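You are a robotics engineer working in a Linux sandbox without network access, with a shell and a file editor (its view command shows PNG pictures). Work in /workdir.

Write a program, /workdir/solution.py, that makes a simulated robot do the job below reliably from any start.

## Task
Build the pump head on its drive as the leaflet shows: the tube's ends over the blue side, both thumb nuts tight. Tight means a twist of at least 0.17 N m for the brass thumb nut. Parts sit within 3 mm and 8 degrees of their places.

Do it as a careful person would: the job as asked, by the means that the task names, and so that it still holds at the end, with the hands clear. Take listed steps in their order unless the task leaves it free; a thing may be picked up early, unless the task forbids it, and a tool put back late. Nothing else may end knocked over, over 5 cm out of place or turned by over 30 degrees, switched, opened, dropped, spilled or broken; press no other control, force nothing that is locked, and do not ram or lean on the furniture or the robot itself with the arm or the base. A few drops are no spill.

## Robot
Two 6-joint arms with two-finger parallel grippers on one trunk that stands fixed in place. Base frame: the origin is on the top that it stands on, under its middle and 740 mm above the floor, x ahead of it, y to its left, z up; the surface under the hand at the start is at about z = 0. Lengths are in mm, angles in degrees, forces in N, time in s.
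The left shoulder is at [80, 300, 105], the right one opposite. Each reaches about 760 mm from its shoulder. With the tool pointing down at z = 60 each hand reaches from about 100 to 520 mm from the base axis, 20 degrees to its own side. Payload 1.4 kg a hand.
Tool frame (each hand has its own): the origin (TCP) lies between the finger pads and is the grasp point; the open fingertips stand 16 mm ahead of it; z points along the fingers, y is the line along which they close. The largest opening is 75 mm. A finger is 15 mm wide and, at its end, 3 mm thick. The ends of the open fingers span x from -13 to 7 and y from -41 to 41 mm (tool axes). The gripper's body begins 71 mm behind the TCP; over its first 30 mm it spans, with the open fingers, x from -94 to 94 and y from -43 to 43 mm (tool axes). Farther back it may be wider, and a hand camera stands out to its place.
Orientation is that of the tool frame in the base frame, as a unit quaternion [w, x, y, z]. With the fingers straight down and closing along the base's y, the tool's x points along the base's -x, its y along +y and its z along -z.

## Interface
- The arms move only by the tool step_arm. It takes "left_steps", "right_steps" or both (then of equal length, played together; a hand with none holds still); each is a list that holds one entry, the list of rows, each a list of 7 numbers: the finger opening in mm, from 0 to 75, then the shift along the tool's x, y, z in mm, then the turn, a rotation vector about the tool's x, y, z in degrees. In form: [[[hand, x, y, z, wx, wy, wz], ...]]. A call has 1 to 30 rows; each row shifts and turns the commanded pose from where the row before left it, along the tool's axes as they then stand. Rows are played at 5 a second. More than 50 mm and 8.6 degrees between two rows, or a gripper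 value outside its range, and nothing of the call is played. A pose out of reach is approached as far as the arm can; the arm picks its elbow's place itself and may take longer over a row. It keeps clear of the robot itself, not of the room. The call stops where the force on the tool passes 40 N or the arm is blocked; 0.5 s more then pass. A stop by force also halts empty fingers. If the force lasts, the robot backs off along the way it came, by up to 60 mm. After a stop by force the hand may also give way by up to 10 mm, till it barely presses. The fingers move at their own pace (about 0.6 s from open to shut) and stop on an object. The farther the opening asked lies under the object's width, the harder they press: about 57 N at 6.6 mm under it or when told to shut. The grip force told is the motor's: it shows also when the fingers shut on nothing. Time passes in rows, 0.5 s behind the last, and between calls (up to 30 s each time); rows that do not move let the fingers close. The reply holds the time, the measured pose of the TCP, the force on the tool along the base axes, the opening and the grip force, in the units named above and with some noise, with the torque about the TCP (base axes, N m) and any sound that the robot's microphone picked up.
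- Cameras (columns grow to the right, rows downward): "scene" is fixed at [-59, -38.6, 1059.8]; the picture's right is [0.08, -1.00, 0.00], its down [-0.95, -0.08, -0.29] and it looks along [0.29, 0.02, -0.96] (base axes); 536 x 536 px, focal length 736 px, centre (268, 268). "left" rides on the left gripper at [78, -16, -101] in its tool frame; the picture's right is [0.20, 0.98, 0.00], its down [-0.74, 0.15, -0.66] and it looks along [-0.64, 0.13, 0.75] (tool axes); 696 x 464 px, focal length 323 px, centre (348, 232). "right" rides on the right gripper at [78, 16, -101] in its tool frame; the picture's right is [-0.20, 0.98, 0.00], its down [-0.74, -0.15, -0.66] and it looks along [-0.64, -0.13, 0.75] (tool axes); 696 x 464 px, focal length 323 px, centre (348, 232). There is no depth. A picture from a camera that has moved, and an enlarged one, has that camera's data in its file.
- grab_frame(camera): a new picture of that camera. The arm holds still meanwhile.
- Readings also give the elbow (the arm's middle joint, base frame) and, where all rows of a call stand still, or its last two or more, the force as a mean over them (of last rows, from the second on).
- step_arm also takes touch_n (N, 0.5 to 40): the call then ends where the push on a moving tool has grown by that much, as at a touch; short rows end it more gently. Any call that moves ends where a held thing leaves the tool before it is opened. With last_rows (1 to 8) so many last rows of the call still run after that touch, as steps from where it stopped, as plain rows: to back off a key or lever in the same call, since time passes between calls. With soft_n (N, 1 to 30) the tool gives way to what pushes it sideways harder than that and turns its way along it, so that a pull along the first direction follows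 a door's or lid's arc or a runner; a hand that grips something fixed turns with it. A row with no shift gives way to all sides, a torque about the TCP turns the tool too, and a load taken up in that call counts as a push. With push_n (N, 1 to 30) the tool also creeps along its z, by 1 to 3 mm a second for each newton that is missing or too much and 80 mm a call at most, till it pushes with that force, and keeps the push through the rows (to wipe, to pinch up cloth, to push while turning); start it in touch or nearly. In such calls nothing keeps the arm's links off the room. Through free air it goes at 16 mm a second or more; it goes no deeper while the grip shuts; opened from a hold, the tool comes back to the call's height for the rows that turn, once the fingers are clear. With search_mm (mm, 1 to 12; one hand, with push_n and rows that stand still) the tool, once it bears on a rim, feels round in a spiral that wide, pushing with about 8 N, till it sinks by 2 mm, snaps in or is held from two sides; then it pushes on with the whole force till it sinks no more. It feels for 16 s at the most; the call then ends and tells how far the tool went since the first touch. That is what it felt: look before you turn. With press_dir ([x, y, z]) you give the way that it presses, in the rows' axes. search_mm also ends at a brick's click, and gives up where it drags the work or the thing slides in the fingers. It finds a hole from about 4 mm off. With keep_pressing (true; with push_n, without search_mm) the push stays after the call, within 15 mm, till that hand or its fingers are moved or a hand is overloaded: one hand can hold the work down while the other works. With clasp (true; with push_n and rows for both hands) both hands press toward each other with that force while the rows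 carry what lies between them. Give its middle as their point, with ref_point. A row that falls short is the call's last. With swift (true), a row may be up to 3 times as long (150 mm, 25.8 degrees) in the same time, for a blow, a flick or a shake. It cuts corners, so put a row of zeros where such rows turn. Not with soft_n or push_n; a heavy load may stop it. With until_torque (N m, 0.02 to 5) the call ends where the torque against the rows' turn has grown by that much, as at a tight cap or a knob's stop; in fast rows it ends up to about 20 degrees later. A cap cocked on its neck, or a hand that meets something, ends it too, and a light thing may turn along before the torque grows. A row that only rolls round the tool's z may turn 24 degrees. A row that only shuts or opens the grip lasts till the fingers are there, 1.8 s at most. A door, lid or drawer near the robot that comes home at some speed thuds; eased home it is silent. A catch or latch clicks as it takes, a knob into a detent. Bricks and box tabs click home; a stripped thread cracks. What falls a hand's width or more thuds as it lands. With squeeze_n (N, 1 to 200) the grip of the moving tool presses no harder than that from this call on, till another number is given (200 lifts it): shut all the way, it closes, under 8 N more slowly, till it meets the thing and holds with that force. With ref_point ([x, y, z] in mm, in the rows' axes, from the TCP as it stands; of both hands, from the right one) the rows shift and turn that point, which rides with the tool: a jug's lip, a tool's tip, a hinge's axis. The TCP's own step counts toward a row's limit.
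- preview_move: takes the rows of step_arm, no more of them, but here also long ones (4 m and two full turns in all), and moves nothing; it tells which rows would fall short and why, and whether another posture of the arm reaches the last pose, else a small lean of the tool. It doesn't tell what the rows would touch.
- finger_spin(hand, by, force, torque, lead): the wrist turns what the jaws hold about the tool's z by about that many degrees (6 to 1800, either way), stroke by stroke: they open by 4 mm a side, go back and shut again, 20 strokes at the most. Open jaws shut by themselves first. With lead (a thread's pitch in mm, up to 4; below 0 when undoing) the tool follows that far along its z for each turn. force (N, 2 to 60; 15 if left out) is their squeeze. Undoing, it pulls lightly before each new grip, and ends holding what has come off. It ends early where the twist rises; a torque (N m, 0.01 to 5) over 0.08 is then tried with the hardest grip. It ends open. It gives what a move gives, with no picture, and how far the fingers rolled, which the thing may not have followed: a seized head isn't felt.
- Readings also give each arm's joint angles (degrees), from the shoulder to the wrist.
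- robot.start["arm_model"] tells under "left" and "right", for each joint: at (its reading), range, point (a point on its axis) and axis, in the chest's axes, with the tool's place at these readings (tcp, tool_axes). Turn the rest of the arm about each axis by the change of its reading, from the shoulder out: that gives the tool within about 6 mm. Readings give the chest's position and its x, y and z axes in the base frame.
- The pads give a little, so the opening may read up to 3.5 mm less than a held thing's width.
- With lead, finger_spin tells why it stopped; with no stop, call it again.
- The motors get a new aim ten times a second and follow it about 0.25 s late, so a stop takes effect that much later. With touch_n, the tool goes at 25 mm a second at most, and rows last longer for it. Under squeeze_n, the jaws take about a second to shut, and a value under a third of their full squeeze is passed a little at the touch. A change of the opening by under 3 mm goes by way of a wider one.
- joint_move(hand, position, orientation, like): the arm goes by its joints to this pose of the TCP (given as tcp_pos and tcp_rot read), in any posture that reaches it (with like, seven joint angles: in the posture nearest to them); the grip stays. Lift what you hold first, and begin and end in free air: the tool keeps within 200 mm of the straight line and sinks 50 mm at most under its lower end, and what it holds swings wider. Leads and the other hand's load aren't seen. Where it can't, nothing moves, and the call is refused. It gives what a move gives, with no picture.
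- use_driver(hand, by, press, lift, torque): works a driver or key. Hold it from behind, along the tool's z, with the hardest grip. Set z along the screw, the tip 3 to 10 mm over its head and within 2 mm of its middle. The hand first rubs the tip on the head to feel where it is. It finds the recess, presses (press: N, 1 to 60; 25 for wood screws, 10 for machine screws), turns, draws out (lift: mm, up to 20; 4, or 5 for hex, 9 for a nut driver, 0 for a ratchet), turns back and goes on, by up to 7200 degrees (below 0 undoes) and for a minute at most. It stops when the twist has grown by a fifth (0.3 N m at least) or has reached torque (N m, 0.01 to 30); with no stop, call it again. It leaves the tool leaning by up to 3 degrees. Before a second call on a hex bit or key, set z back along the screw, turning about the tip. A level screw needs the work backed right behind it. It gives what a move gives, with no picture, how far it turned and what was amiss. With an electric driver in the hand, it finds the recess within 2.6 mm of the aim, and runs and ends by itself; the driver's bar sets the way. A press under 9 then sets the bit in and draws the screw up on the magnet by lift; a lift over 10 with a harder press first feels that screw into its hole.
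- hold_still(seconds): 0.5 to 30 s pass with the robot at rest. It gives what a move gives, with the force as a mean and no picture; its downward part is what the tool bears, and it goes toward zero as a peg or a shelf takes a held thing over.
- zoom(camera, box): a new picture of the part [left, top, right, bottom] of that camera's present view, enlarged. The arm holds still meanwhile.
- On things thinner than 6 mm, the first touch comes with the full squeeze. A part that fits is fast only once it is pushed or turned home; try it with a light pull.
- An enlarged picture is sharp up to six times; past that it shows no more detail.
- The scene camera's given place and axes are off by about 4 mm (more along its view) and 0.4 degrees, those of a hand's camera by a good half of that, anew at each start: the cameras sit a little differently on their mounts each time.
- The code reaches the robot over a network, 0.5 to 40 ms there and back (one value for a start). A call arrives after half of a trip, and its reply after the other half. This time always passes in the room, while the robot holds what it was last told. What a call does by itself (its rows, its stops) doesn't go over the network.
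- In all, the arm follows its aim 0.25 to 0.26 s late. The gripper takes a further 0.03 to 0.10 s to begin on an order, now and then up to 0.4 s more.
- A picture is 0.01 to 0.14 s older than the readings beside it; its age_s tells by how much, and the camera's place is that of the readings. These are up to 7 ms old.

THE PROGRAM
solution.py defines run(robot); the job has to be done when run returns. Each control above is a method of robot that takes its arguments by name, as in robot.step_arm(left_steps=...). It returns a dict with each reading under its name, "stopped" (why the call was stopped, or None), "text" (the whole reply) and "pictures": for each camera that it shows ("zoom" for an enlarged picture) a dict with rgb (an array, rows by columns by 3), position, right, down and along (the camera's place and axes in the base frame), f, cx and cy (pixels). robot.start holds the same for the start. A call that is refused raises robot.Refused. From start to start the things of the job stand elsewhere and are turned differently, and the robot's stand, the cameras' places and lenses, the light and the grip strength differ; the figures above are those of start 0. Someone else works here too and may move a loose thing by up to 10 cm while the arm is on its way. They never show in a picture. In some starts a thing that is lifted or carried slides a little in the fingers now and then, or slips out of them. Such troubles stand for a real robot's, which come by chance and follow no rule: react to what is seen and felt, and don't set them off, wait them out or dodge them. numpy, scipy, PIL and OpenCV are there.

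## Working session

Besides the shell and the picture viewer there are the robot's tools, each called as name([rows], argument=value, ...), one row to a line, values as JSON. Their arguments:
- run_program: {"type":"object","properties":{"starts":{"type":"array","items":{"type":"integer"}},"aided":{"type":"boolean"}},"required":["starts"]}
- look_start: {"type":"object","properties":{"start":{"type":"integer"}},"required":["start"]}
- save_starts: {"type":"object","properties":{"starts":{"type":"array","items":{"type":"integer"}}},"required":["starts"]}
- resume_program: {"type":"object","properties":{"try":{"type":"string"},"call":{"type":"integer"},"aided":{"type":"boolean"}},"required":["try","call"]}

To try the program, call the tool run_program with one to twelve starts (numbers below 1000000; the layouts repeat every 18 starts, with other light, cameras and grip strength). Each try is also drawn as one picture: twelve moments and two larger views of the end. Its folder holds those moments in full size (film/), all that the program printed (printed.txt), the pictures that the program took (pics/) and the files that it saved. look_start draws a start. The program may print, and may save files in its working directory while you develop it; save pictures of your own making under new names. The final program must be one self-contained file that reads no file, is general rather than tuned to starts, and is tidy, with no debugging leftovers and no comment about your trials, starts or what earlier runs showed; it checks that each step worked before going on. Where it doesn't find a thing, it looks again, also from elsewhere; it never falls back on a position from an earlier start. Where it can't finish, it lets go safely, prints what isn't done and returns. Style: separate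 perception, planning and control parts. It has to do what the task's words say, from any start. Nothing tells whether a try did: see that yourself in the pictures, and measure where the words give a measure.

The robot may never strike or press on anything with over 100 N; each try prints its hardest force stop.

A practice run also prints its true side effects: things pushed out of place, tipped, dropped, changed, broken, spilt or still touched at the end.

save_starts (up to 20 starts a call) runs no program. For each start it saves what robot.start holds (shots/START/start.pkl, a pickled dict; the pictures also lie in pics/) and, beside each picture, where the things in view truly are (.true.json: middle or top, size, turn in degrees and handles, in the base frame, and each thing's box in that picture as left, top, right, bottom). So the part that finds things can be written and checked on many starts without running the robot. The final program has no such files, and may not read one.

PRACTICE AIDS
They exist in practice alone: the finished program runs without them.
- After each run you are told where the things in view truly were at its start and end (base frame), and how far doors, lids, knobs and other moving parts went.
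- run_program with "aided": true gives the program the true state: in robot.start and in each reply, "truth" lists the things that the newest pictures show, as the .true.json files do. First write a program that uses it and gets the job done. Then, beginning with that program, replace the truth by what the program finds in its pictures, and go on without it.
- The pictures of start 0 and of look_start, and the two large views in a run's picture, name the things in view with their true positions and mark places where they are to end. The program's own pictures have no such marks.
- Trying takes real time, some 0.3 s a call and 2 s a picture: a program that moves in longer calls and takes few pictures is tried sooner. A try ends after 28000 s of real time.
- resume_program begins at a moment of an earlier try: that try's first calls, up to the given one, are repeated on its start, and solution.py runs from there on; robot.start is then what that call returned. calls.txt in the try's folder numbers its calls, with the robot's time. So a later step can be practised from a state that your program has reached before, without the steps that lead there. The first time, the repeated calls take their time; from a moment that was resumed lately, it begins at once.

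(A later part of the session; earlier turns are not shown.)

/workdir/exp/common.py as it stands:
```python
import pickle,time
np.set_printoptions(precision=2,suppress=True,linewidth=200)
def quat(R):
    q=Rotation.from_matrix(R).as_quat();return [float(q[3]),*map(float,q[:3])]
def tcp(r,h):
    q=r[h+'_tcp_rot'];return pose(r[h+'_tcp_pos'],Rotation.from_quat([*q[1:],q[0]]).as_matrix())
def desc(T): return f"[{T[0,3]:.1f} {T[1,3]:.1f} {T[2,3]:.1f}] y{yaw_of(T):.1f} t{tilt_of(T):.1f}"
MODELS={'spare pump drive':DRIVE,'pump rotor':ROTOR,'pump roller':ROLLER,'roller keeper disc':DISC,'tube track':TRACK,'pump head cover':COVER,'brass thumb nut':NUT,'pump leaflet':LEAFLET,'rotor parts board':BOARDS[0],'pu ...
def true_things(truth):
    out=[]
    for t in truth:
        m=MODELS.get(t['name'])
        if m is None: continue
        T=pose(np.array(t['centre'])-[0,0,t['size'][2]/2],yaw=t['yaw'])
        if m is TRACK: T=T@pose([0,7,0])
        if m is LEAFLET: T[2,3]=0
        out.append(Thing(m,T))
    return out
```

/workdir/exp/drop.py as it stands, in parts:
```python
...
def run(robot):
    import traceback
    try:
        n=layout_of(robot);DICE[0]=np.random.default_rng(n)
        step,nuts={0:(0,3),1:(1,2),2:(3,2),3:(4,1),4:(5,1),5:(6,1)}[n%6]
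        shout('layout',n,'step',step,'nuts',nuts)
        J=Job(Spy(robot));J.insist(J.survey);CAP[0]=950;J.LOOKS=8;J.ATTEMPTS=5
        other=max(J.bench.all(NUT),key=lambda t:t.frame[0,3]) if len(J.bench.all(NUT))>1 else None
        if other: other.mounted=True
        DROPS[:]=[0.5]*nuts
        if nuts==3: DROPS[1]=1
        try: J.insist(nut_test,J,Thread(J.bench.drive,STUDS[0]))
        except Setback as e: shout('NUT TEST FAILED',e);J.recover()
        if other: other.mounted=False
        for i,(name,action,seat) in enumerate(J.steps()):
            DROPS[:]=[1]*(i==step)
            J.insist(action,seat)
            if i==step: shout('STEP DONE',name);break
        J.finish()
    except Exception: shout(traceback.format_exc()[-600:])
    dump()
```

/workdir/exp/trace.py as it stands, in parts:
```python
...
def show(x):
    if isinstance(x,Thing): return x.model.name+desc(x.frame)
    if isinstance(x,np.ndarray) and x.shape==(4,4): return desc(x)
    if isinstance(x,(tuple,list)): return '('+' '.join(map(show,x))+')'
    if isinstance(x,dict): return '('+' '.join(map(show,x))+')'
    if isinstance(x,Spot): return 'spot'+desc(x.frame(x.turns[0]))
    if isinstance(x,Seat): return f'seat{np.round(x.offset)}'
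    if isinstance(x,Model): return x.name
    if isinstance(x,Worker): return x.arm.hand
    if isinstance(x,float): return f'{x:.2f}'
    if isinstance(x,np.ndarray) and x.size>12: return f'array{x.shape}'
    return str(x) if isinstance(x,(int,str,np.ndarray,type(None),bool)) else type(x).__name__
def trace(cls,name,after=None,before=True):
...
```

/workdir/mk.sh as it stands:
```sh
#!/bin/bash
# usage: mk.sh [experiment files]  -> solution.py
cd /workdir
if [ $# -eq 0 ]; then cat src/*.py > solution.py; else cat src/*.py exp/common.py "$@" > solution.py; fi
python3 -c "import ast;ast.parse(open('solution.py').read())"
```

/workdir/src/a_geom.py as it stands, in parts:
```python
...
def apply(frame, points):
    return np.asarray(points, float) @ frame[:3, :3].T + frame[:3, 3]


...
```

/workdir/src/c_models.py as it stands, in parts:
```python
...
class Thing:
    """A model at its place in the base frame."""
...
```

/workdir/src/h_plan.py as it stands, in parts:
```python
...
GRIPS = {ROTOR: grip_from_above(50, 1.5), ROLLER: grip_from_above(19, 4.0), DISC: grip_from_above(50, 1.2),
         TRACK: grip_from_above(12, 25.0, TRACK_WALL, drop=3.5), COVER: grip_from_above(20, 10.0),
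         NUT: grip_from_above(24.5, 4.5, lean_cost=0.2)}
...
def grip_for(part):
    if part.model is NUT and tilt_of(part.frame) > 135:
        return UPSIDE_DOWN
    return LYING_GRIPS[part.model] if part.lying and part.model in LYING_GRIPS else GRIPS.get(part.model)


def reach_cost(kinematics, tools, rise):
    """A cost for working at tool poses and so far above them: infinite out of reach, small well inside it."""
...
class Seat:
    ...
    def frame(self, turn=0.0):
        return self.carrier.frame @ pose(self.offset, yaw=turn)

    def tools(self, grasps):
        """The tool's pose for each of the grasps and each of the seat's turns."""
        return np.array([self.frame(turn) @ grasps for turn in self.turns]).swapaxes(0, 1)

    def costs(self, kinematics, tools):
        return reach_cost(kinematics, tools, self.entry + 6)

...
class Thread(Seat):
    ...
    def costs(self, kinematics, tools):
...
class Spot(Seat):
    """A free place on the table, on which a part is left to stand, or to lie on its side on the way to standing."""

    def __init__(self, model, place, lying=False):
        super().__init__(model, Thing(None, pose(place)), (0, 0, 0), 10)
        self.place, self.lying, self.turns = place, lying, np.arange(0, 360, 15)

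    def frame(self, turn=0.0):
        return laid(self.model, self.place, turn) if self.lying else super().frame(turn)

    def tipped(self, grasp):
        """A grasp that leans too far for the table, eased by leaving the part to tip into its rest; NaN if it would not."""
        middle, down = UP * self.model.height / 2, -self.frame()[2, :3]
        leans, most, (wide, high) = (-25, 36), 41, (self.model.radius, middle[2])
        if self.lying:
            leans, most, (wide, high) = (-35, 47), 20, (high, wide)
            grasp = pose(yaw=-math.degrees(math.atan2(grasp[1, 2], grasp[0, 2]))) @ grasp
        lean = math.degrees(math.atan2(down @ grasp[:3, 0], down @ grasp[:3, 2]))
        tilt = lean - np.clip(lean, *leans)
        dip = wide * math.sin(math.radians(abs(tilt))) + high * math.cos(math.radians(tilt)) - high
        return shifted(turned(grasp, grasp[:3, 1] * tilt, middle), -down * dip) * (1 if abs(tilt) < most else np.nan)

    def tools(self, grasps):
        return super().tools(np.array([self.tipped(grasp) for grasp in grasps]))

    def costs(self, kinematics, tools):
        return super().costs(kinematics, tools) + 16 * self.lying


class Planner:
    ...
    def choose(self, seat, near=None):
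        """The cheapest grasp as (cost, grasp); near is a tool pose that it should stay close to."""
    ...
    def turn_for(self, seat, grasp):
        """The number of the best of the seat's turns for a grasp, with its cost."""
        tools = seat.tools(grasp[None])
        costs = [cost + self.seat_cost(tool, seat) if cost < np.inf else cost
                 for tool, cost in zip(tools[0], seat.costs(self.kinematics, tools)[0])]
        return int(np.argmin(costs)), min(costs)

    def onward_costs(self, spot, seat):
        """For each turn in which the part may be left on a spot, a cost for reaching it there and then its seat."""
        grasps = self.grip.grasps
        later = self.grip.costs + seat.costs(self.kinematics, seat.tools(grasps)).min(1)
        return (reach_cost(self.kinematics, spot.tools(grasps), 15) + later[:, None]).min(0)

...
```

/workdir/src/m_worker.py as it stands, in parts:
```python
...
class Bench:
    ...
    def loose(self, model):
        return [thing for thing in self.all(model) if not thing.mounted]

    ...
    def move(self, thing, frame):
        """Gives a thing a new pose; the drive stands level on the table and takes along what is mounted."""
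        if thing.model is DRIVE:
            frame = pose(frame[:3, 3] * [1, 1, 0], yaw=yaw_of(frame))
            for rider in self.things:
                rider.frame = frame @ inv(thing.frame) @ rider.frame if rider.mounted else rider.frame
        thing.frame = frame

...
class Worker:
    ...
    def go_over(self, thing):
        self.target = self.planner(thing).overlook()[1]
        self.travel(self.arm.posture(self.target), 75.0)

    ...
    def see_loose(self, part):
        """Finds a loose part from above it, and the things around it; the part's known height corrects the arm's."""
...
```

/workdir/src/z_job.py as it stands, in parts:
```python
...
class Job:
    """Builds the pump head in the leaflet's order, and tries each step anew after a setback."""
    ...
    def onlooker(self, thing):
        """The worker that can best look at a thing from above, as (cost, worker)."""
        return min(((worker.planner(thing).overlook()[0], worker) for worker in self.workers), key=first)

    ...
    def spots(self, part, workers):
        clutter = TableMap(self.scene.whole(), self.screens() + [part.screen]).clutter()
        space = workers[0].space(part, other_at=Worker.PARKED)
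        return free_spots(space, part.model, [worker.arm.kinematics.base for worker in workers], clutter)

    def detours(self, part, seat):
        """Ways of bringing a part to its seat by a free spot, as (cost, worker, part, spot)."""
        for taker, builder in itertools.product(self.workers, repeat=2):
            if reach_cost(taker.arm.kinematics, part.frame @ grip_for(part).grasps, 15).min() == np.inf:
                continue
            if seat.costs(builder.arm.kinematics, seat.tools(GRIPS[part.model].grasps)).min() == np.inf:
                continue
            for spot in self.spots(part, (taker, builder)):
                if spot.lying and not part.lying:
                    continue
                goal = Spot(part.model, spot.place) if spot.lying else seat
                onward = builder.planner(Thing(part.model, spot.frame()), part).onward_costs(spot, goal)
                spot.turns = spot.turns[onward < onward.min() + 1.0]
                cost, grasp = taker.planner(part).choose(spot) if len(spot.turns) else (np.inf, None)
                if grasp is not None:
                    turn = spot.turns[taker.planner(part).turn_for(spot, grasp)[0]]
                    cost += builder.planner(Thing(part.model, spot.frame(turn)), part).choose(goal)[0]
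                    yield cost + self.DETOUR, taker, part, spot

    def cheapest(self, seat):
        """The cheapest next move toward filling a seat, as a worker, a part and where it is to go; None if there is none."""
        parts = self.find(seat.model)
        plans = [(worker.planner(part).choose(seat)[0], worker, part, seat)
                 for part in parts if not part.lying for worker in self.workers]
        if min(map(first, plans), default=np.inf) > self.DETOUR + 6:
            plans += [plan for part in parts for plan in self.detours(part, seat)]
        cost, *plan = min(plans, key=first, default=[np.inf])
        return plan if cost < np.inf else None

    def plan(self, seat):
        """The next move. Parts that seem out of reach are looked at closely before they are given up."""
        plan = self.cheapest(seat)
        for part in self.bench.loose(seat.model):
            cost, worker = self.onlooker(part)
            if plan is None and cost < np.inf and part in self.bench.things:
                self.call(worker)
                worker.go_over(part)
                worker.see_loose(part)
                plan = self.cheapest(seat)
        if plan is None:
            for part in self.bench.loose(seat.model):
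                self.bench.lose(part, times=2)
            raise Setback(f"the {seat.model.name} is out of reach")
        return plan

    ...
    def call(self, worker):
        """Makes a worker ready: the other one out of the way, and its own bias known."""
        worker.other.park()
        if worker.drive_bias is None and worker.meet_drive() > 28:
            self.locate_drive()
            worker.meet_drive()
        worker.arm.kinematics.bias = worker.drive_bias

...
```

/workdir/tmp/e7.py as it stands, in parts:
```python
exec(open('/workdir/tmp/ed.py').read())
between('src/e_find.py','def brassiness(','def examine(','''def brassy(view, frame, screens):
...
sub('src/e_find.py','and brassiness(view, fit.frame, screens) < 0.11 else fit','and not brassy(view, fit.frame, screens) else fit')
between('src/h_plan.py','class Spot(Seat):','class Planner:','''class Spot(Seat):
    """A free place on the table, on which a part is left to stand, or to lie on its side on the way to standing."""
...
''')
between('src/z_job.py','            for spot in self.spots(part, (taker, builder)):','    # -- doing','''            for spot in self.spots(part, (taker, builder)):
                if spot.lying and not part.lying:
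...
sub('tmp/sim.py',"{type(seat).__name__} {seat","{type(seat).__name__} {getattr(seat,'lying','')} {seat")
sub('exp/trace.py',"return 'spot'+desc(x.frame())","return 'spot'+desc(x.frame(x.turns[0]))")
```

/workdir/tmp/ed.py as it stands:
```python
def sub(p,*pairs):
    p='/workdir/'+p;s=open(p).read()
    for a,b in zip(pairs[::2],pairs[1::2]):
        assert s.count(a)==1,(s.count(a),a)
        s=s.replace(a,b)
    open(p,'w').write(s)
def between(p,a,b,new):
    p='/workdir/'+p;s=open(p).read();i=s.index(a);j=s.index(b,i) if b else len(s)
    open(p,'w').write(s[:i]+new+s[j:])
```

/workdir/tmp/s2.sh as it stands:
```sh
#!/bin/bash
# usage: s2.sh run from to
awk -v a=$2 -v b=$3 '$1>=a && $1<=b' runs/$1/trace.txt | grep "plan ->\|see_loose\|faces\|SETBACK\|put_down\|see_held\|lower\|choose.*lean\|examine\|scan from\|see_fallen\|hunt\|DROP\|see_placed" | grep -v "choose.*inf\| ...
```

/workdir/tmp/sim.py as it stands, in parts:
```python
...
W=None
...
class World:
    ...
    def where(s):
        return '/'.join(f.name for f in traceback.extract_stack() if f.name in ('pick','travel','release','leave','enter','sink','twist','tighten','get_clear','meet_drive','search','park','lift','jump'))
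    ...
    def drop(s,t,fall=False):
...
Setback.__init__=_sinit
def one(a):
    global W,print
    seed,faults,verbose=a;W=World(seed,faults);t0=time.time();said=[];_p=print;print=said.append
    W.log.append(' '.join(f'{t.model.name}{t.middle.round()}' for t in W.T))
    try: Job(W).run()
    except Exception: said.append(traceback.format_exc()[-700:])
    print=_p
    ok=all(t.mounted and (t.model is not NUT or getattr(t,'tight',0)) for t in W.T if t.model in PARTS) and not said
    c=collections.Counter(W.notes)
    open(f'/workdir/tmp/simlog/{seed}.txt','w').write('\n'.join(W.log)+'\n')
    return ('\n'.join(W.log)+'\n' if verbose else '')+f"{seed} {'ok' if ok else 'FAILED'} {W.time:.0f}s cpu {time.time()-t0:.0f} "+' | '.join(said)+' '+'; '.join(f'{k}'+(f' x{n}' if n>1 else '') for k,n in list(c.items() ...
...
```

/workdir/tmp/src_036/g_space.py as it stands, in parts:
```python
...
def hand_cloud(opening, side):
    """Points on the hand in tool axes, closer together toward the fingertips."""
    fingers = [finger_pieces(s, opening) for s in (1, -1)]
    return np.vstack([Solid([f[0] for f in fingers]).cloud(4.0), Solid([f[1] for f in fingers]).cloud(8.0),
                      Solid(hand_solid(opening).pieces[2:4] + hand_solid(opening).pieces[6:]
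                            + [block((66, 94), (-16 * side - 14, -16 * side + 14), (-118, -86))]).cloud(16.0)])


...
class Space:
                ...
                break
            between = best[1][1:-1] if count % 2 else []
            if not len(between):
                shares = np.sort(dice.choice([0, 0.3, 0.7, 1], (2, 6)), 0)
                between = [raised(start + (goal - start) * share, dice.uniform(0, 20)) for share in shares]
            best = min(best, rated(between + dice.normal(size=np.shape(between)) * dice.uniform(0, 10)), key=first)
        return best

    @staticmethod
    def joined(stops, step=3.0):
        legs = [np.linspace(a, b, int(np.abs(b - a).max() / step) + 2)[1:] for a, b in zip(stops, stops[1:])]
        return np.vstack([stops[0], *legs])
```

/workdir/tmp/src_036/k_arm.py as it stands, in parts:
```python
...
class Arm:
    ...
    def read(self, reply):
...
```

```bash
cd /workdir; export OMP_NUM_THREADS=1 OPENBLAS_NUM_THREADS=1; sed -i 's/^def one(a):/import os\nif os.environ.get("NUTS"):\n    _layout=layout\n    def layout(seed):\n        T=_layout(seed);R=np.random.default_rng(seed)\n        for t in T:\n            if t.model is NUT: t.frame=t.frame@pose(UP*15,rot([180,0,0]))\n            if t.model is ROLLER and R.random()<0.3: t.frame=t.frame@pose([-8,0,9.5],rot([0,90,0]))\n        return T\ndef one(a):/' tmp/sim.py; NUTS=1 timeout 570 python3 tmp/sim.py $(seq 200 211) 2>&1 | cut -c1-400; grep -hE " pick nut|pick roller" tmp/simlog/20[0-3].txt | cut -c1-150 | head -50
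```

```text
201 ok 654s cpu 92   [table pick/lift 3] [hand-housing board leave 2] [hand-housing board leave/release 2] [hand-housing board pick/lift 2]
200 ok 750s cpu 109   [hand-housing board pick/lift 2]
202 ok 670s cpu 119   [table pick/lift 4]
203 ok 735s cpu 150   [hand-drive pick 3] [hand-drive pick/lift 2]
204 ok 838s cpu 115   [hand-drive pick 11] [hand-drive pick/lift 11] [hand-cover pick/lift 2]
205 ok 645s cpu 99   [table pick/lift 3] [hand-housing board pick/lift 2]
206 ok 718s cpu 80   [table pick/lift 3]
207 ok 1125s cpu 126   [table pick/lift 4]
208 ok 711s cpu 79  ! the track is not where it was @pick [hand-drive pick 4] [table pick/lift 4]
187 r pick roller [400.31  -8.16  -1.07] yaw -13.6 tilt 0.00 -> Seat  [254.  13.  67.]
221 l pick roller [405.73  49.64   0.25] yaw 29.7 tilt 0.00 -> Seat  [247. -17.  67.]
254 l pick roller [238.36 268.53  16.58] yaw -150.1 tilt 90.00 -> Spot False [275. 120.   0.]
279 l pick roller [275. 120.   0.] yaw 180.0 tilt 0.00 -> Seat  [277.  -8.  67.]
409 l pick nut [ 190.56 -183.02    2.36] yaw 155.8 tilt 0.00 -> Thread  [207. -19.  98.]
419 r pick nut [ 336.9  -270.44    1.64] yaw -158.2 tilt 0.00 -> Thread  [207. -19.  98.]
426 l pick nut [ 167.58 -205.21   17.36] yaw -160.1 tilt 179.78 -> Spot True [252. 120.  12.]
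457 l pick nut [252.76 118.06  11.8 ] yaw 15.0 tilt 90.00 -> Spot False [110.   0.   0.]
485 l pick nut [110.   0.   0.] yaw -90.0 tilt 0.00 -> Thread  [207. -19.  98.]
571 l pick nut [ 304.97 -286.82   16.64] yaw -133.7 tilt 179.55 -> Spot True [252. 120.  12.]
606 l pick nut [252.76 118.06  11.8 ] yaw 15.0 tilt 90.00 -> Spot False [260. 120.   0.]
632 l pick nut [260. 120.   0.] yaw -45.0 tilt 0.00 -> Thread  [311.  11.  98.]
128 l pick roller [246.74 394.2    3.94] yaw 156.7 tilt 0.00 -> Seat  [301. 173.  67.]
158 l pick roller [168.94 232.35   0.39] yaw 85.5 tilt 0.00 -> Seat  [318. 198.  67.]
188 l pick roller [391.47 425.16   5.87] yaw -119.1 tilt 0.49 -> Seat  [287. 201.  67.]
342 l pick nut [102.58 -99.04  -4.1 ] yaw -136.2 tilt 0.16 -> Thread  [272. 146.  98.]
346 l pick nut [ 235.82 -134.25    1.65] yaw -169.4 tilt 0.00 -> Thread  [272. 146.  98.]
355 r pick nut [101.28 -99.18  10.9 ] yaw -164.3 tilt 179.91 -> Spot True [178.  60.  12.]
383 l pick nut [192.24  58.06  11.8 ] yaw 165.0 tilt 90.00 -> Spot False [110.  60.   0.]
405 l pick nut [110.  60.   0.] yaw 105.0 tilt 0.00 -> Thread  [272. 146.  98.]
493 l pick nut [ 231.95 -134.38   16.65] yaw -87.3 tilt 179.90 -> Spot True [132.  60.  12.]
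516 l pick nut [146.5   56.25  11.8 ] yaw 150.0 tilt 90.00 -> Spot False [155.  60.   0.]
538 l pick nut [155.  60.   0.] yaw 135.0 tilt 0.00 -> Thread  [332. 236.  98.]
154 r pick roller [ 354.56 -106.26    1.04] yaw -97.1 tilt 0.00 -> Seat  [258. -22.  66.]
181 r pick roller [382.65  42.96   1.9 ] yaw 93.3 tilt 0.00 -> Seat  [269.   8.  66.]
210 r pick roller [455.93  60.11   1.88] yaw -46.4 tilt 0.30 -> Seat  [239.   2.  66.]
338 r pick nut [ 301.36 -132.38   -2.97] yaw 78.8 tilt 0.12 -> Thread  [309.   4.  97.]
342 r pick nut [ 261.04 -144.43   -7.37] yaw -135.3 tilt 0.36 -> Thread  [309.   4.  97.]
346 r pick nut [ 301.68 -132.42    7.88] yaw -69.3 tilt 179.66 -> Spot True [ 328. -120.   12.]
371 r pick nut [ 340.3 -125.3   11.8] yaw 135.0 tilt 90.00 -> Spot True [ 328. -120.   12.]
393 r pick nut [ 261.4  -144.92   14.71] yaw 54.4 tilt 179.76 -> Spot True [ 252. -135.   12.]
416 r pick nut [ 266.5  -138.75   11.8 ] yaw 150.0 tilt 90.00 -> Spot False [ 260. -135.    0.]
438 r pick nut [ 260. -135.    0.] yaw -165.0 tilt 0.00 -> Thread  [309.   4.  97.]
526 r pick nut [ 341.58 -116.05   11.81] yaw -150.5 tilt 90.21 -> Spot False [ 305. -120.    0.]
549 r pick nut [ 305. -120.    0.] yaw 165.0 tilt 0.00 -> Thread  [202. -12.  97.]
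153 l pick roller [ 76.82 164.59  -1.49] yaw 69.8 tilt 0.00 -> Seat  [211.  76.  66.]
182 l pick roller [349.04 243.02  10.27] yaw -86.7 tilt 90.00 -> Spot False [335. 180.   0.]
204 l pick roller [335. 180.   0.] yaw -30.0 tilt 0.00 -> Seat  [209.  46.  66.]
232 l pick roller [353.55 128.     9.24] yaw -134.1 tilt 89.70 -> Spot True [342. 120.  10.]
254 l pick roller [356.93 116.     9.5 ] yaw 150.0 tilt 90.00 -> Spot False [ 95. -45.   0.]
275 l pick roller [ 95. -45.   0.] yaw 165.0 tilt 0.00 -> Seat  [237.  59.  66.]
403 l pick nut [ 336.73 -142.94    3.49] yaw -156.1 tilt 0.21 -> Thread  [223. 114.  97.]
406 l pick nut [423.22 -55.07   1.76] yaw -79.8 tilt 0.19 -> Thread  [223. 114.  97.]
416 r pick nut [ 334.98 -143.47   18.49] yaw 42.6 tilt 179.84 -> Spot True [ 88. -60.  12.]
444 l pick nut [ 91.25 -66.5   11.8 ] yaw 60.0 tilt 90.00 -> Spot False [ 95. -60.   0.]
469 l pick nut [ 95. -60.   0.] yaw 165.0 tilt 0.00 -> Thread  [223. 114.  97.]
560 r pick nut [423.13 -55.56  16.76] yaw 13.1 tilt 179.75 -> Spot True [ 88. -60.  12.]
590 l pick nut [ 91.25 -66.5   11.8 ] yaw 60.0 tilt 90.00 -> Spot False [ 95. -60.   0.]
617 l pick nut [ 95. -60.   0.] yaw 165.0 tilt 0.00 -> Thread  [215.   7.  97.]
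```

```bash
cd /workdir; export OMP_NUM_THREADS=1 OPENBLAS_NUM_THREADS=1; cat > tmp/d1.py <<'EOF'
import sys,os;os.environ['NUTS']='1';sys.argv=['x']
exec(open('/workdir/tmp/sim.py').read())
_c=World.collide
def c(s,a):
    _c(s,a)
    z=apply(a.tool,hand_cloud(round(a.width),a.k.side))[:,2].min()
    if z<3 and 'pick' in s.where(): W.log.append(f'   z {z:.1f} {s.where()} w{a.width} q {a.q.round(1)}')
World.collide=c
_d=Job.detours
def d(s,part,seat):
    for r in _d(s,part,seat):
        W.log.append(f'     detour {r[0]:.1f} {r[1].arm.hand} {desc(part.frame)} {r[3].place} {r[3].lying} {r[3].turns if len(r[3].turns)<9 else len(r[3].turns)}');yield r
Job.detours=d
one((202,0,False))
EOF
python3 tmp/d1.py; awk '/^346/,/^416/' tmp/simlog/202.txt | grep -v travel | cut -c1-170 | head -90
```

```text
346 r pick nut [ 301.68 -132.42    7.88] yaw -69.3 tilt 179.66 -> Spot True [ 328. -120.   12.]
   z 3.0 pick w38.5 q [ 37.6 -16.7 150.9   3.7  96.3   6.4]
   z -0.5 pick w38.5 q [ 37.6 -16.  151.4   2.7  96.3   6.4]
   z -0.5 pick w38.5 q [ 37.6 -16.  151.4   2.7  96.3   6.4]
   z -0.5 pick w23.5 q [ 37.6 -16.  151.4   2.7  96.3   6.4]
   z -0.5 pick w23.5 q [ 37.6 -16.  151.4   2.7  96.3   6.4]
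355 ## hit table 4
   z -4.2 pick/lift w23.5 q [ 37.6 -16.  151.4   4.3  96.3   6.4]
   z 0.2 pick/lift w23.5 q [ 37.6 -17.  150.6   6.6  96.3   6.4]
357 r put_down 
     detour 413.2 left [ 261.09 -144.76    7.72] yaw 155.0 tilt 179.51 [110.  75.   0.] True 11
     detour 897.0 left [ 261.09 -144.76    7.72] yaw 155.0 tilt 179.51 [125. -75.   0.] True 13
     detour 508.7 left [ 261.09 -144.76    7.72] yaw 155.0 tilt 179.51 [110.  75.   0.] True [  0 285 300 315 330 345]
     detour 474.2 right [ 261.09 -144.76    7.72] yaw 155.0 tilt 179.51 [110.   0.   0.] True [  0  15  30  45  60  75 345]
     detour 782.6 right [ 261.09 -144.76    7.72] yaw 155.0 tilt 179.51 [125. -75.   0.] True 10
     detour 665.9 right [ 261.09 -144.76    7.72] yaw 155.0 tilt 179.51 [110.  75.   0.] True 11
     detour 888.7 right [ 261.09 -144.76    7.72] yaw 155.0 tilt 179.51 [125. -75.   0.] True 13
     detour 484.1 right [ 261.09 -144.76    7.72] yaw 155.0 tilt 179.51 [ 245. -135.    0.] True 19
     detour 691.3 left [ 340.3 -125.3   11.8] yaw 135.0 tilt 90.00 [110.   0.   0.] False 24
     detour 702.4 left [ 340.3 -125.3   11.8] yaw 135.0 tilt 90.00 [110.   0.   0.] True [  0  15  30  45  60  75 345]
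     detour 574.1 left [ 340.3 -125.3   11.8] yaw 135.0 tilt 90.00 [110.  75.   0.] False 24
     detour 587.1 left [ 340.3 -125.3   11.8] yaw 135.0 tilt 90.00 [110.  75.   0.] True 11
     detour 377.8 left [ 340.3 -125.3   11.8] yaw 135.0 tilt 90.00 [ 80. -75.   0.] False 24
     detour 840.9 left [ 340.3 -125.3   11.8] yaw 135.0 tilt 90.00 [ 80. -75.   0.] True [  0  15  30 345]
     detour 690.8 left [ 340.3 -125.3   11.8] yaw 135.0 tilt 90.00 [110.   0.   0.] False 24
     detour 903.5 left [ 340.3 -125.3   11.8] yaw 135.0 tilt 90.00 [110.   0.   0.] True [  0  15 300 315 330 345]
     detour 651.6 left [ 340.3 -125.3   11.8] yaw 135.0 tilt 90.00 [125. -75.   0.] False 24
     detour 755.2 left [ 340.3 -125.3   11.8] yaw 135.0 tilt 90.00 [125. -75.   0.] True 13
     detour 574.7 left [ 340.3 -125.3   11.8] yaw 135.0 tilt 90.00 [110.  75.   0.] False 24
     detour 726.5 right [ 340.3 -125.3   11.8] yaw 135.0 tilt 90.00 [110.   0.   0.] False 24
     detour 458.0 right [ 340.3 -125.3   11.8] yaw 135.0 tilt 90.00 [110.   0.   0.] True [  0  15  30  45  60  75 345]
     detour 730.5 right [ 340.3 -125.3   11.8] yaw 135.0 tilt 90.00 [125. -75.   0.] False 24
     detour 338.1 right [ 340.3 -125.3   11.8] yaw 135.0 tilt 90.00 [125. -75.   0.] True 10
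     detour 306.2 right [ 340.3 -125.3   11.8] yaw 135.0 tilt 90.00 [110.  75.   0.] False 24
     detour 380.4 right [ 340.3 -125.3   11.8] yaw 135.0 tilt 90.00 [110.  75.   0.] True 11
     detour 726.0 right [ 340.3 -125.3   11.8] yaw 135.0 tilt 90.00 [110.   0.   0.] False 24
     detour 460.6 right [ 340.3 -125.3   11.8] yaw 135.0 tilt 90.00 [110.   0.   0.] True [  0  15 300 315 330 345]
     detour 305.5 right [ 340.3 -125.3   11.8] yaw 135.0 tilt 90.00 [ 335. -120.    0.] False 24
     detour 28.2 right [ 340.3 -125.3   11.8] yaw 135.0 tilt 90.00 [ 335. -120.    0.] True 16
     detour 731.1 right [ 340.3 -125.3   11.8] yaw 135.0 tilt 90.00 [125. -75.   0.] False 24
     detour 31.3 right [ 340.3 -125.3   11.8] yaw 135.0 tilt 90.00 [125. -75.   0.] True 13
371 r pick nut [ 340.3 -125.3   11.8] yaw 135.0 tilt 90.00 -> Spot True [ 328. -120.   12.]
   nut off 68 reach 36 share 1.00
381 r put_down 
     detour 412.5 left [ 261.4  -144.92   14.71] yaw 54.4 tilt 179.76 [110.  75.   0.] True 11
     detour 705.6 left [ 261.4  -144.92   14.71] yaw 54.4 tilt 179.76 [125. -75.   0.] True 13
     detour 508.0 left [ 261.4  -144.92   14.71] yaw 54.4 tilt 179.76 [110.  75.   0.] True [  0 300 315 330 345]
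     detour 480.3 right [ 261.4  -144.92   14.71] yaw 54.4 tilt 179.76 [110.   0.   0.] True [  0  15  30  45  60  75 345]
     detour 862.8 right [ 261.4  -144.92   14.71] yaw 54.4 tilt 179.76 [125. -75.   0.] True 10
     detour 664.9 right [ 261.4  -144.92   14.71] yaw 54.4 tilt 179.76 [110.  75.   0.] True 11
     detour 454.1 right [ 261.4  -144.92   14.71] yaw 54.4 tilt 179.76 [125. -75.   0.] True 13
     detour 70.5 right [ 261.4  -144.92   14.71] yaw 54.4 tilt 179.76 [ 260. -135.    0.] True 20
     detour 394.7 right [ 341.5  -116.25   11.8 ] yaw -150.0 tilt 90.00 [110.   0.   0.] False 24
     detour 818.3 right [ 341.5  -116.25   11.8 ] yaw -150.0 tilt 90.00 [110.   0.   0.] True [  0  15  30  45  60  75 345]
     detour 256.2 right [ 341.5  -116.25   11.8 ] yaw -150.0 tilt 90.00 [125. -75.   0.] False 24
     detour 412.2 right [ 341.5  -116.25   11.8 ] yaw -150.0 tilt 90.00 [125. -75.   0.] True 10
     detour 249.4 right [ 341.5  -116.25   11.8 ] yaw -150.0 tilt 90.00 [110.  75.   0.] False 24
     detour 380.7 right [ 341.5  -116.25   11.8 ] yaw -150.0 tilt 90.00 [110.  75.   0.] True 11
     detour 392.8 right [ 341.5  -116.25   11.8 ] yaw -150.0 tilt 90.00 [110.   0.   0.] False 24
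     detour 404.5 right [ 341.5  -116.25   11.8 ] yaw -150.0 tilt 90.00 [110.   0.   0.] True [  0  15  30 300 315 330 345]
     detour 409.1 right [ 341.5  -116.25   11.8 ] yaw -150.0 tilt 90.00 [ 335. -120.    0.] False 24
     detour 421.8 right [ 341.5  -116.25   11.8 ] yaw -150.0 tilt 90.00 [ 335. -120.    0.] True 17
     detour 255.9 right [ 341.5  -116.25   11.8 ] yaw -150.0 tilt 90.00 [125. -75.   0.] False 24
     detour 268.9 right [ 341.5  -116.25   11.8 ] yaw -150.0 tilt 90.00 [125. -75.   0.] True 13
393 r pick nut [ 261.4  -144.92   14.71] yaw 54.4 tilt 179.76 -> Spot True [ 252. -135.   12.]
   housing board off 4 reach 20 share 0.17
   z -0.2 pick w38.5 q [ 33.  -28.3 158.    8.6  81.  -10.6]
   z -0.2 pick w38.5 q [ 33.  -28.3 158.    8.6  81.  -10.6]
   z -0.2 pick w23.5 q [ 33.  -28.3 158.    8.6  81.  -10.6]
   z -0.2 pick w23.5 q [ 33.  -28.3 158.    8.6  81.  -10.6]
   z -4.0 pick/lift w23.5 q [ 33.  -28.3 158.   10.3  81.  -10.6]
   z 1.1 pick/lift w23.5 q [ 33.  -29.  156.8  12.6  81.  -10.6]
403 r put_down 
     detour 438.8 left [ 266.5  -138.75   11.8 ] yaw 150.0 tilt 90.00 [110.   0.   0.] False 24
     detour 449.6 left [ 266.5  -138.75   11.8 ] yaw 150.0 tilt 90.00 [110.   0.   0.] True [  0  15  30  45  60  75 345]
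     detour 321.7 left [ 266.5  -138.75   11.8 ] yaw 150.0 tilt 90.00 [110.  75.   0.] False 24
     detour 334.4 left [ 266.5  -138.75   11.8 ] yaw 150.0 tilt 90.00 [110.  75.   0.] True 11
     detour 125.4 left [ 266.5  -138.75   11.8 ] yaw 150.0 tilt 90.00 [ 80. -75.   0.] False 24
     detour 673.0 left [ 266.5  -138.75   11.8 ] yaw 150.0 tilt 90.00 [ 80. -75.   0.] True [  0  15  30 345]
     detour 437.6 left [ 266.5  -138.75   11.8 ] yaw 150.0 tilt 90.00 [110.   0.   0.] False 24
     detour 647.5 left [ 266.5  -138.75   11.8 ] yaw 150.0 tilt 90.00 [110.   0.   0.] True [  0  15 300 315 330 345]
     detour 398.3 left [ 266.5  -138.75   11.8 ] yaw 150.0 tilt 90.00 [125. -75.   0.] False 24
     detour 271.3 left [ 266.5  -138.75   11.8 ] yaw 150.0 tilt 90.00 [125. -75.   0.] True 14
     detour 321.4 left [ 266.5  -138.75   11.8 ] yaw 150.0 tilt 90.00 [110.  75.   0.] False 24
     detour 395.6 right [ 266.5  -138.75   11.8 ] yaw 150.0 tilt 90.00 [110.   0.   0.] False 24
     detour 819.2 right [ 266.5  -138.75   11.8 ] yaw 150.0 tilt 90.00 [110.   0.   0.] True [  0  15  30  45  60  75 345]
     detour 257.0 right [ 266.5  -138.75   11.8 ] yaw 150.0 tilt 90.00 [125. -75.   0.] False 24
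     detour 412.7 right [ 266.5  -138.75   11.8 ] yaw 150.0 tilt 90.00 [125. -75.   0.] True 10
     detour 15.8 right [ 266.5  -138.75   11.8 ] yaw 150.0 tilt 90.00 [110.  75.   0.] False 24
     detour 381.5 right [ 266.5  -138.75   11.8 ] yaw 150.0 tilt 90.00 [110.  75.   0.] True 11
```

```bash
cd /workdir; export OMP_NUM_THREADS=1 OPENBLAS_NUM_THREADS=1; cat > tmp/e8.py <<'EOF'
exec(open('/workdir/tmp/ed.py').read())
sub('src/h_plan.py','''    """A free place on the table, on which a part is left to stand, or to lie on its side on the way to standing."""
''','''    """A free place on the table, on which a part is left to stand, or to lie on its side on the way to standing.

    Onward tells for each turn what it costs to go on from there.
    """
''','''        self.place, self.lying, self.turns = place, lying, np.arange(0, 360, 15)
''','''        self.place, self.lying, self.turns = place, lying, np.arange(0, 360, 20 if lying else 15)
        self.onward = np.full(len(self.turns), 16.0 * lying)
''','+ 16 * self.lying','+ self.onward')
between('src/z_job.py','    def detours(','    def cheapest(','''    @staticmethod
    def detour_cost(taker, builder, part, spot, seat):
        """The cost of a part's way by a spot, which learns in which of its turns the builder can take the part on."""
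        def builder_at(turn):
            return builder.planner(Thing(part.model, spot.frame(turn)), part)

        planner = taker.planner(part)
        if spot.lying:
            spot.onward += [builder_at(turn).choose(Spot(part.model, spot.place))[0] for turn in spot.turns]
            return planner.choose(spot)[0]
        rough = builder_at(0).onward_costs(spot, seat)
        spot.onward[rough >= rough.min() + 1.0] = np.inf
        cost, grasp = planner.choose(spot)
        return cost if grasp is None else cost + builder_at(spot.turns[planner.turn_for(spot, grasp)[0]]).choose(seat)[0]

    def detours(self, part, seat):
        """Ways of bringing a part to its seat by a free spot, as (cost, worker, part, spot)."""
        for taker, builder in itertools.product(self.workers, repeat=2):
            if reach_cost(taker.arm.kinematics, part.frame @ grip_for(part).grasps, 15).min() == np.inf:
                continue
            if seat.costs(builder.arm.kinematics, seat.tools(GRIPS[part.model].grasps)).min() == np.inf:
                continue
            for spot in self.spots(part, (taker, builder)):
                if part.lying or not spot.lying:
                    yield self.detour_cost(taker, builder, part, spot, seat) + self.DETOUR, taker, part, spot

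''')
between('src/z_job.py','    def plan(','        if plan is None:\n            for part in self.bench.loose(seat.model):\n                self.bench.lose','''    def inspect(self, part):
        cost, worker = self.onlooker(part)
        if cost < np.inf and part in self.bench.things:
            self.call(worker)
            worker.go_over(part)
            worker.see_loose(part)

    def plan(self, seat):
        """The next move. Parts that seem out of reach are looked at closely before they are given up."""
        plan = self.cheapest(seat)
        if plan is None:
            for part in self.bench.loose(seat.model):
                self.inspect(part)
            plan = self.cheapest(seat)
''')
sub('exp/trace.py',"return 'spot'+desc(x.frame(x.turns[0]))","return 'spot'+str(x.place)+' lying'*x.lying")
EOF
python3 tmp/e8.py; ./mk.sh; NUTS=1 timeout 575 python3 tmp/sim.py 202 203 204 207 209 210 2>&1 | cut -c1-400; grep -hE " pick nut" tmp/simlog/20[2347].txt | cut -c1-150 | head -50
```

```text
202 ok 692s cpu 153   [table pick/lift 3] [hand-cover pick 2]
203 ok 741s cpu 189   
204 ok 867s cpu 157   
207 ok 1130s cpu 160   [table pick/lift 4]
209 ok 795s cpu 97   [hand-housing board pick/lift 2]
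210 ok 729s cpu 132   [hand-housing board pick/lift 2]
338 r pick nut [ 301.36 -132.38   -2.97] yaw 78.8 tilt 0.12 -> Thread  [309.   4.  97.]
342 r pick nut [ 261.04 -144.43   -7.37] yaw -135.3 tilt 0.36 -> Thread  [309.   4.  97.]
346 r pick nut [ 301.68 -132.42    7.88] yaw -69.3 tilt 179.66 -> Spot True [118. -75.  12.]
376 l pick nut [ 261.58 -145.7     7.73] yaw 138.2 tilt 179.69 -> Spot True [178. 105.  12.]
409 l pick nut [179.25 100.18  11.8 ] yaw 40.0 tilt 90.00 -> Spot False [95. 90.  0.]
433 l pick nut [95. 90.  0.] yaw -150.0 tilt 0.00 -> Thread  [309.   4.  97.]
529 r pick nut [119.25 -79.82  11.8 ] yaw 40.0 tilt 90.00 -> Spot True [ 298. -120.   12.]
553 r pick nut [ 297.5 -120.    11.8] yaw 0.0 tilt 90.00 -> Spot False [ 305. -120.    0.]
573 r pick nut [ 305. -120.    0.] yaw 30.0 tilt 0.00 -> Thread  [202. -12.  97.]
421 l pick nut [ 336.29 -143.04    3.53] yaw -156.2 tilt 0.29 -> Thread  [223. 114.  97.]
424 l pick nut [423.5  -54.96   2.28] yaw -79.7 tilt 0.05 -> Thread  [223. 114.  97.]
429 l pick nut [ 334.94 -143.94   18.53] yaw 146.4 tilt 179.90 -> Spot True [342.  90.  12.]
456 l pick nut [353.75  96.5   11.8 ] yaw -120.0 tilt 90.00 -> Spot False [ 95. -60.   0.]
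479 l pick nut [ 95. -60.   0.] yaw 165.0 tilt 0.00 -> Thread  [223. 114.  97.]
571 r pick nut [422.69 -55.85  17.28] yaw 38.8 tilt 179.84 -> Spot True [328.  15.  12.]
599 l pick nut [333.7    7.61  11.8 ] yaw 80.0 tilt 90.00 -> Spot False [ 95. -60.   0.]
623 l pick nut [ 95. -60.   0.] yaw 165.0 tilt 0.00 -> Thread  [215.   7.  97.]
404 r pick nut [99.58 44.95 -4.98] yaw -35.9 tilt 0.00 -> Thread  [207. -72.  96.]
414 l pick nut [95.4  45.32 10.02] yaw 159.0 tilt 179.87 -> Spot True [58. 90. 12.]
446 r pick nut [61.25 96.5  11.8 ] yaw -60.0 tilt 90.00 -> Spot True [328. -45.  12.]
472 r pick nut [333.7  -37.61  11.8 ] yaw -80.0 tilt 90.00 -> Spot False [335. -45.   0.]
500 r pick nut [335. -45.   0.] yaw 75.0 tilt 0.00 -> Thread  [207. -72.  96.]
655 r pick nut [ 161.67 -222.93    1.44] yaw -57.0 tilt 0.00 -> Thread  [235.  33.  96.]
663 l pick nut [ 159.96 -224.12   16.44] yaw 89.4 tilt 179.95 -> Spot True [58. 90. 12.]
692 l pick nut [61.25 96.5  11.8 ] yaw -60.0 tilt 90.00 -> Spot True [58. 90. 12.]
713 l pick nut [57.5 90.  11.8] yaw 0.0 tilt 90.00 -> Spot False [320.  90.   0.]
743 l pick nut [320.  90.   0.] yaw -150.0 tilt 0.00 -> Thread  [235.  33.  96.]
794 r pick nut [142.16 -75.49  -5.99] yaw -99.2 tilt 0.63 -> Thread  [339. -11.  97.]
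798 r pick nut [440.29 -37.43  -3.98] yaw -114.2 tilt 0.00 -> Thread  [339. -11.  97.]
805 r pick nut [136.12 -76.53   9.01] yaw 142.3 tilt 179.86 -> Spot True [178.  30.  12.]
835 l pick nut [179.25  25.18  11.8 ] yaw 40.0 tilt 90.00 -> Spot False [185.  30.   0.]
861 r pick nut [185.  30.   0.] yaw -60.0 tilt 0.00 -> Thread  [339. -11.  97.]
954 l pick nut [428.21 -20.55  11.02] yaw -110.8 tilt 179.74 -> Spot True [178.  30.  12.]
988 r pick nut [188.75  36.5   11.8 ] yaw -120.0 tilt 90.00 -> Spot False [110.   0.   0.]
1013 r pick nut [110.   0.   0.] yaw -150.0 tilt 0.00 -> Thread  [253. -75.  97.]
```

```bash
cd /workdir; awk '/DROPPED roller/{p=1} p' runs/036_start92/trace.txt | grep -E "see_fallen|examine|SETBACK|meet_drive|search" | cut -c1-150 | head -40; echo; grep -E "SETBACK|DROPPED|stopped" runs/036_start101/trace.txt | cut -c1-200
```

```text
 525   723s     SETBACK in insert dev drop
 531   730s     examine drive s0.91 v1.0 [352.5 142.9 0.6] y155.0 t0.2
 531   730s      search_drive (roller)
 531   730s       l see_fallen (roller)
 531   730s         l meet_drive ()
 536   733s           examine roller s0.83 v0.9 [368.4 144.2 71.0] y-0.0 t3.1
 536   733s           examine roller s0.80 v0.9 [344.1 126.6 70.5] y2.0 t3.1
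 536   733s           examine roller s0.67 v1.0 [302.4 142.4 67.9] y0.8 t91.0
 536   733s           examine roller s0.82 v0.9 [344.2 126.5 70.2] y0.0 t3.1
 536   733s           examine roller s0.67 v1.0 [302.3 142.5 68.4] y3.1 t90.6
 537   745s       r see_fallen (roller)
 537   745s         r meet_drive ()
 542   749s           examine roller s0.81 v0.9 [368.4 143.4 70.6] y0.0 t3.1
 542   749s           examine roller s0.79 v1.0 [343.3 125.9 71.8] y-0.0 t3.3
 542   749s           examine roller s0.69 v1.0 [302.5 142.3 68.0] y-0.5 t93.2
 542   749s           examine roller s0.71 v0.7 [346.0 125.5 68.3] y0.6 t6.9
 542   749s           examine roller s0.66 v1.0 [302.0 142.3 69.0] y2.3 t90.2
 550   775s     SETBACK in see_loose the roller is not where it was
 556   782s     examine drive s0.89 v1.0 [352.6 142.8 0.5] y155.0 t0.1
 556   782s      search_drive (roller)
 556   782s       l see_fallen (roller)
 556   782s         l meet_drive ()
 561   786s           examine roller s0.84 v0.9 [369.9 144.7 69.7] y-0.0 t2.8
 561   786s           examine roller s0.84 v0.9 [369.7 145.0 70.5] y-0.0 t2.9
 561   786s           examine roller s0.82 v0.9 [345.0 127.8 70.9] y-0.0 t2.9
 561   786s           examine roller s0.72 v0.9 [302.9 143.3 69.2] y2.9 t88.3
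 561   786s           examine roller s0.87 v0.9 [345.2 127.3 70.0] y-6.2 t2.9
 561   786s           examine roller s0.74 v0.9 [318.5 144.2 70.8] y-179.8 t87.1
 566   812s   r meet_drive ()
 583   835s     SETBACK in pick the fingers do not get down beside the roller
 590   847s     examine drive s0.91 v1.0 [352.6 142.9 0.4] y155.0 t0.2
 594   847s   r meet_drive ()
 604   870s     SETBACK in see_loose the roller is not where it was

  67   127s DROPPED nut from [ 326. -376.   98.] [([429.0, -117.0, 8.0], 0), ([306.0, -370.0, 19.0], 90)]
 144   228s   SETBACK in pick the fingers do not get down beside the nut
 167   278s   SETBACK in settle the left arm has met something
 195   325s   SETBACK in settle the left arm has met something
 224   375s   SETBACK in see_held the nut is not in the hand as it should be
 277   446s     SETBACK in settle the right arm has met something
 294   471s     SETBACK in pick the roller is not where it was
 319   506s     SETBACK in see_held the roller is not in the hand as it should be
 438   647s     SETBACK in pick the roller is not where it was
 523   768s     SETBACK in plan no roller can be found
 564   844s     SETBACK in pick the roller is not where it was
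    stopped = self.play(self.rows_through([self.aim, before], 15.0, 5.0) + [before, (before + aim) / 2, aim, aim])
```

```bash
cd /workdir; tmp/s2.sh 036_start101 110 300 | cut -c1-190 | grep -vE "refine|choose" | head -90
```

```text
 115 162s examine nut s0.95 v0.9 [424.2 -115.0 -0.8] y1.6 t1.1
 115 162s scan from [ 294. -225. 279.] cpu 1 (() ())
 121 166s examine nut s0.89 v0.9 [425.3 -115.0 -0.8] y1.3 t0.4
 121 166s scan from [ 241. -140. 281.] cpu 1 (() ())
 122 169s l see_fallen (nut)
 127 172s examine nut s0.76 v1.0 [255.2 44.4 71.6] y88.0 t100.9
 127 172s examine nut s0.77 v1.0 [238.8 46.8 74.8] y88.4 t101.0
 127 172s examine nut s0.78 v1.0 [221.0 48.6 74.6] y89.4 t101.0
 127 172s examine nut s0.77 v1.0 [200.4 51.8 79.8] y100.9 t101.0
 127 172s examine nut s0.69 v1.0 [262.2 42.9 67.6] y85.6 t100.9
 127 172s examine nut s0.58 v0.7 [122.9 35.9 67.2] y-5.3 t89.0
 127 172s examine nut s0.61 v0.8 [121.9 25.3 55.4] y-5.2 t88.9
 127 172s examine nut s0.59 v0.5 [147.6 -17.6 41.2] y-175.9 t90.9
 131 172s plan -> (left nut[221.0 48.6 74.6] y89.4 t101.0 spot[65.0 -90.0 0.0] y0.0 t0.0) cpu 132
 133 203s hunt nut s0.42 v0.2 pic133 moved [ 27.8 -17.1 -13.9 2.7 7.9 -1.8]
 133 203s hunt nut s0.84 v0.9 pic133 moved [ 22.5 0.6 -13.6 24.5 -10.8 21.9]
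 133 203s hunt nut s0.65 v0.9 pic133 moved [-26.8 0.1 -27.8 163.2 -3.7 -4.3]
 134 203s hunt nut s0.76 v1.0 pic134 moved [ 3.6 -0.5 -0.2 -0.2 0. -10.3]
 134 203s l see_loose -> nut[246.9 69.0 60.5] y38.9 t26.5
 136 213s hunt nut s0.75 v0.5 pic136 moved [ -6.5 -35.9 -26. 5.1 0.7 5.4]
 136 213s hunt nut s0.61 v0.9 pic136 moved [ 22.1 -11.9 -3.3 -6. -6.7 5.7]
 136 213s hunt nut s0.82 v1.0 pic136 moved [-9.3 8.9 1.7 95.4 6.8 22.7]
 137 213s l see_loose -> nut[245.6 67.4 64.8] y-104.0 t70.9
 140 222s hunt nut s0.61 v0.9 pic140 moved [10.7 -0.7 0.6 0.6 -4.9 -4.6]
 144 228s l lower -> 5.7
 144 228s SETBACK in pick the fingers do not get down beside the nut
 155 238s plan -> (left nut[243.3 65.3 59.1] y-108.4 t66.0 spot[185.0 120.0 0.0] y0.0 t0.0) cpu 163
 161 266s hunt nut s0.79 v0.0 pic161 moved [ 32.7 -11.2 -2.8 -0.6 10. 15.4]
 162 266s hunt nut s0.41 v0.1 pic162 moved [ 3.5 -5. -1.7 2.7 1.2 11.8]
 162 266s l see_loose -> nut[229.3 54.0 51.7] y-100.8 t76.1
 164 273s hunt nut s0.85 v0.1 pic164 moved [ 15.5 -52.8 -5.4 0.9 -5.7 -4.6]
 165 273s l see_loose -> nut[177.4 61.7 51.0] y-88.2 t70.5
 167 278s SETBACK in settle the left arm has met something
 178 287s plan -> (left nut[177.4 61.7 51.0] y-88.2 t70.5 spot[215.0 120.0 0.0] y0.0 t0.0) cpu 185
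 184 311s hunt nut s0.78 v0.9 pic184 moved [ 1.5 19.4 -7.5 0.7 1.5 -7.4]
 185 311s l see_loose -> nut[193.7 72.9 57.2] y-90.9 t72.2
 187 314s hunt nut s0.80 v0.1 pic187 moved [ 41.7 -12.5 7.2 -2. -17.1 -13.5]
 188 314s l see_loose -> nut[188.7 61.0 34.3] y-99.6 t54.2
 195 325s SETBACK in settle the left arm has met something
 206 335s plan -> (left nut[188.7 61.0 34.3] y-99.6 t54.2 spot[80.0 75.0 0.0] y0.0 t0.0) cpu 206
 212 359s hunt nut s0.81 v0.7 pic212 moved [-2. 22.2 5.3 -1.1 -0.2 1.5]
 213 359s l see_loose -> nut[210.9 62.0 40.2] y-106.6 t53.8
 216 362s hunt nut s0.60 v0.5 pic216 moved [-2.6 -2.4 -0.4 0.5 -4. 5.1]
 221 371s l lower -> 2.0
 224 375s SETBACK in see_held the nut is not in the hand as it should be
 229 381s plan -> (left rotor[399.1 311.2 3.2] y25.1 t12.0 seat[ 0. 0. 58.]) cpu 208
 231 386s hunt rotor s0.95 v1.0 pic231 moved [ -6.5 -17. -8.3 -1.9 1.5 -59.9]
 232 386s l see_loose -> rotor[414.2 298.1 3.3] y25.3 t14.0
 240 398s l lower -> -1.5
 243 401s l see_held -> hold [ 0.68 -0.12 15.49] axis [ -0.54 0.84 -57.29] width 48.5
 246 405s l see_held -> hold [ 0.63 -0.04 15.69] axis [ -0.73 0.37 -57.29] width 48.5
 251 411s l see_held -> hold [ 0.67 -0.05 15.58] axis [ -0.7 0.43 -57.29] width 48.5
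 256 416s l see_held -> hold [ 0.67 -0.04 15.6 ] axis [ -0.69 0.39 -57.29] width 48.5
 262 421s l see_placed -> rotor[0.0 0.3 57.5] y119.8 t0.0
 262 421s plan -> (right roller[339.7 79.5 -0.1] y0.0 t1.6 seat[ 0. 18. 8.]) cpu 211
 269 433s hunt roller s0.77 v1.0 pic269 moved [-16. -61.6 -7.1 7.8 15.6 -1.2]
 270 433s hunt roller s0.69 v1.0 pic270 moved [-4.8 -7.3 2.7 -2.4 3. 2.4]
 270 433s r see_loose -> roller[316.4 12.4 0.3] y0.4 t18.1
 273 439s hunt roller s0.78 v1.0 pic273 moved [ -0.9 2.3 1.6 -3. -14.5 0. ]
 277 446s SETBACK in settle the right arm has met something
 284 457s plan -> (right roller[318.1 14.2 1.9] y0.3 t3.4 seat[ 0. 18. 8.]) cpu 217
 290 467s hunt roller s0.78 v1.0 pic290 moved [ 0. 0.7 -1. -1.3 -1.5 -5.9]
 291 467s r see_loose -> roller[320.1 14.0 1.9] y0.3 t1.2
 294 471s hunt roller s0.37 v0.9 pic294 moved [ 0.6 0.8 -1.9 -0.2 0.7 0. ]
 294 471s SETBACK in pick the roller is not where it was
```

```bash
cd /workdir; python3 - <<'EOF'
exec(open('/workdir/tmp/ed.py').read())
sub('exp/drop.py',"step,nuts={0:(0,3),1:(1,2),2:(3,2),3:(4,1),4:(5,1),5:(6,1)}[n%6]","step,nuts={0:(0,3),1:(1,2),2:(2,2),3:(1,2),4:(5,1),5:(6,1)}[n%6]",
"DROPS[:]=[1]*(i==step)","DROPS[:]=([1] if n%6==2 else [0.7,0.7] if n%6 in (1,3) else [0.7])*(i==step)","CAP[0]=950","CAP[0]=1050")
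EOF
./mk.sh exp/trace.py exp/drop.py; cp -r src tmp/src_037
```

```text
(no output)
```

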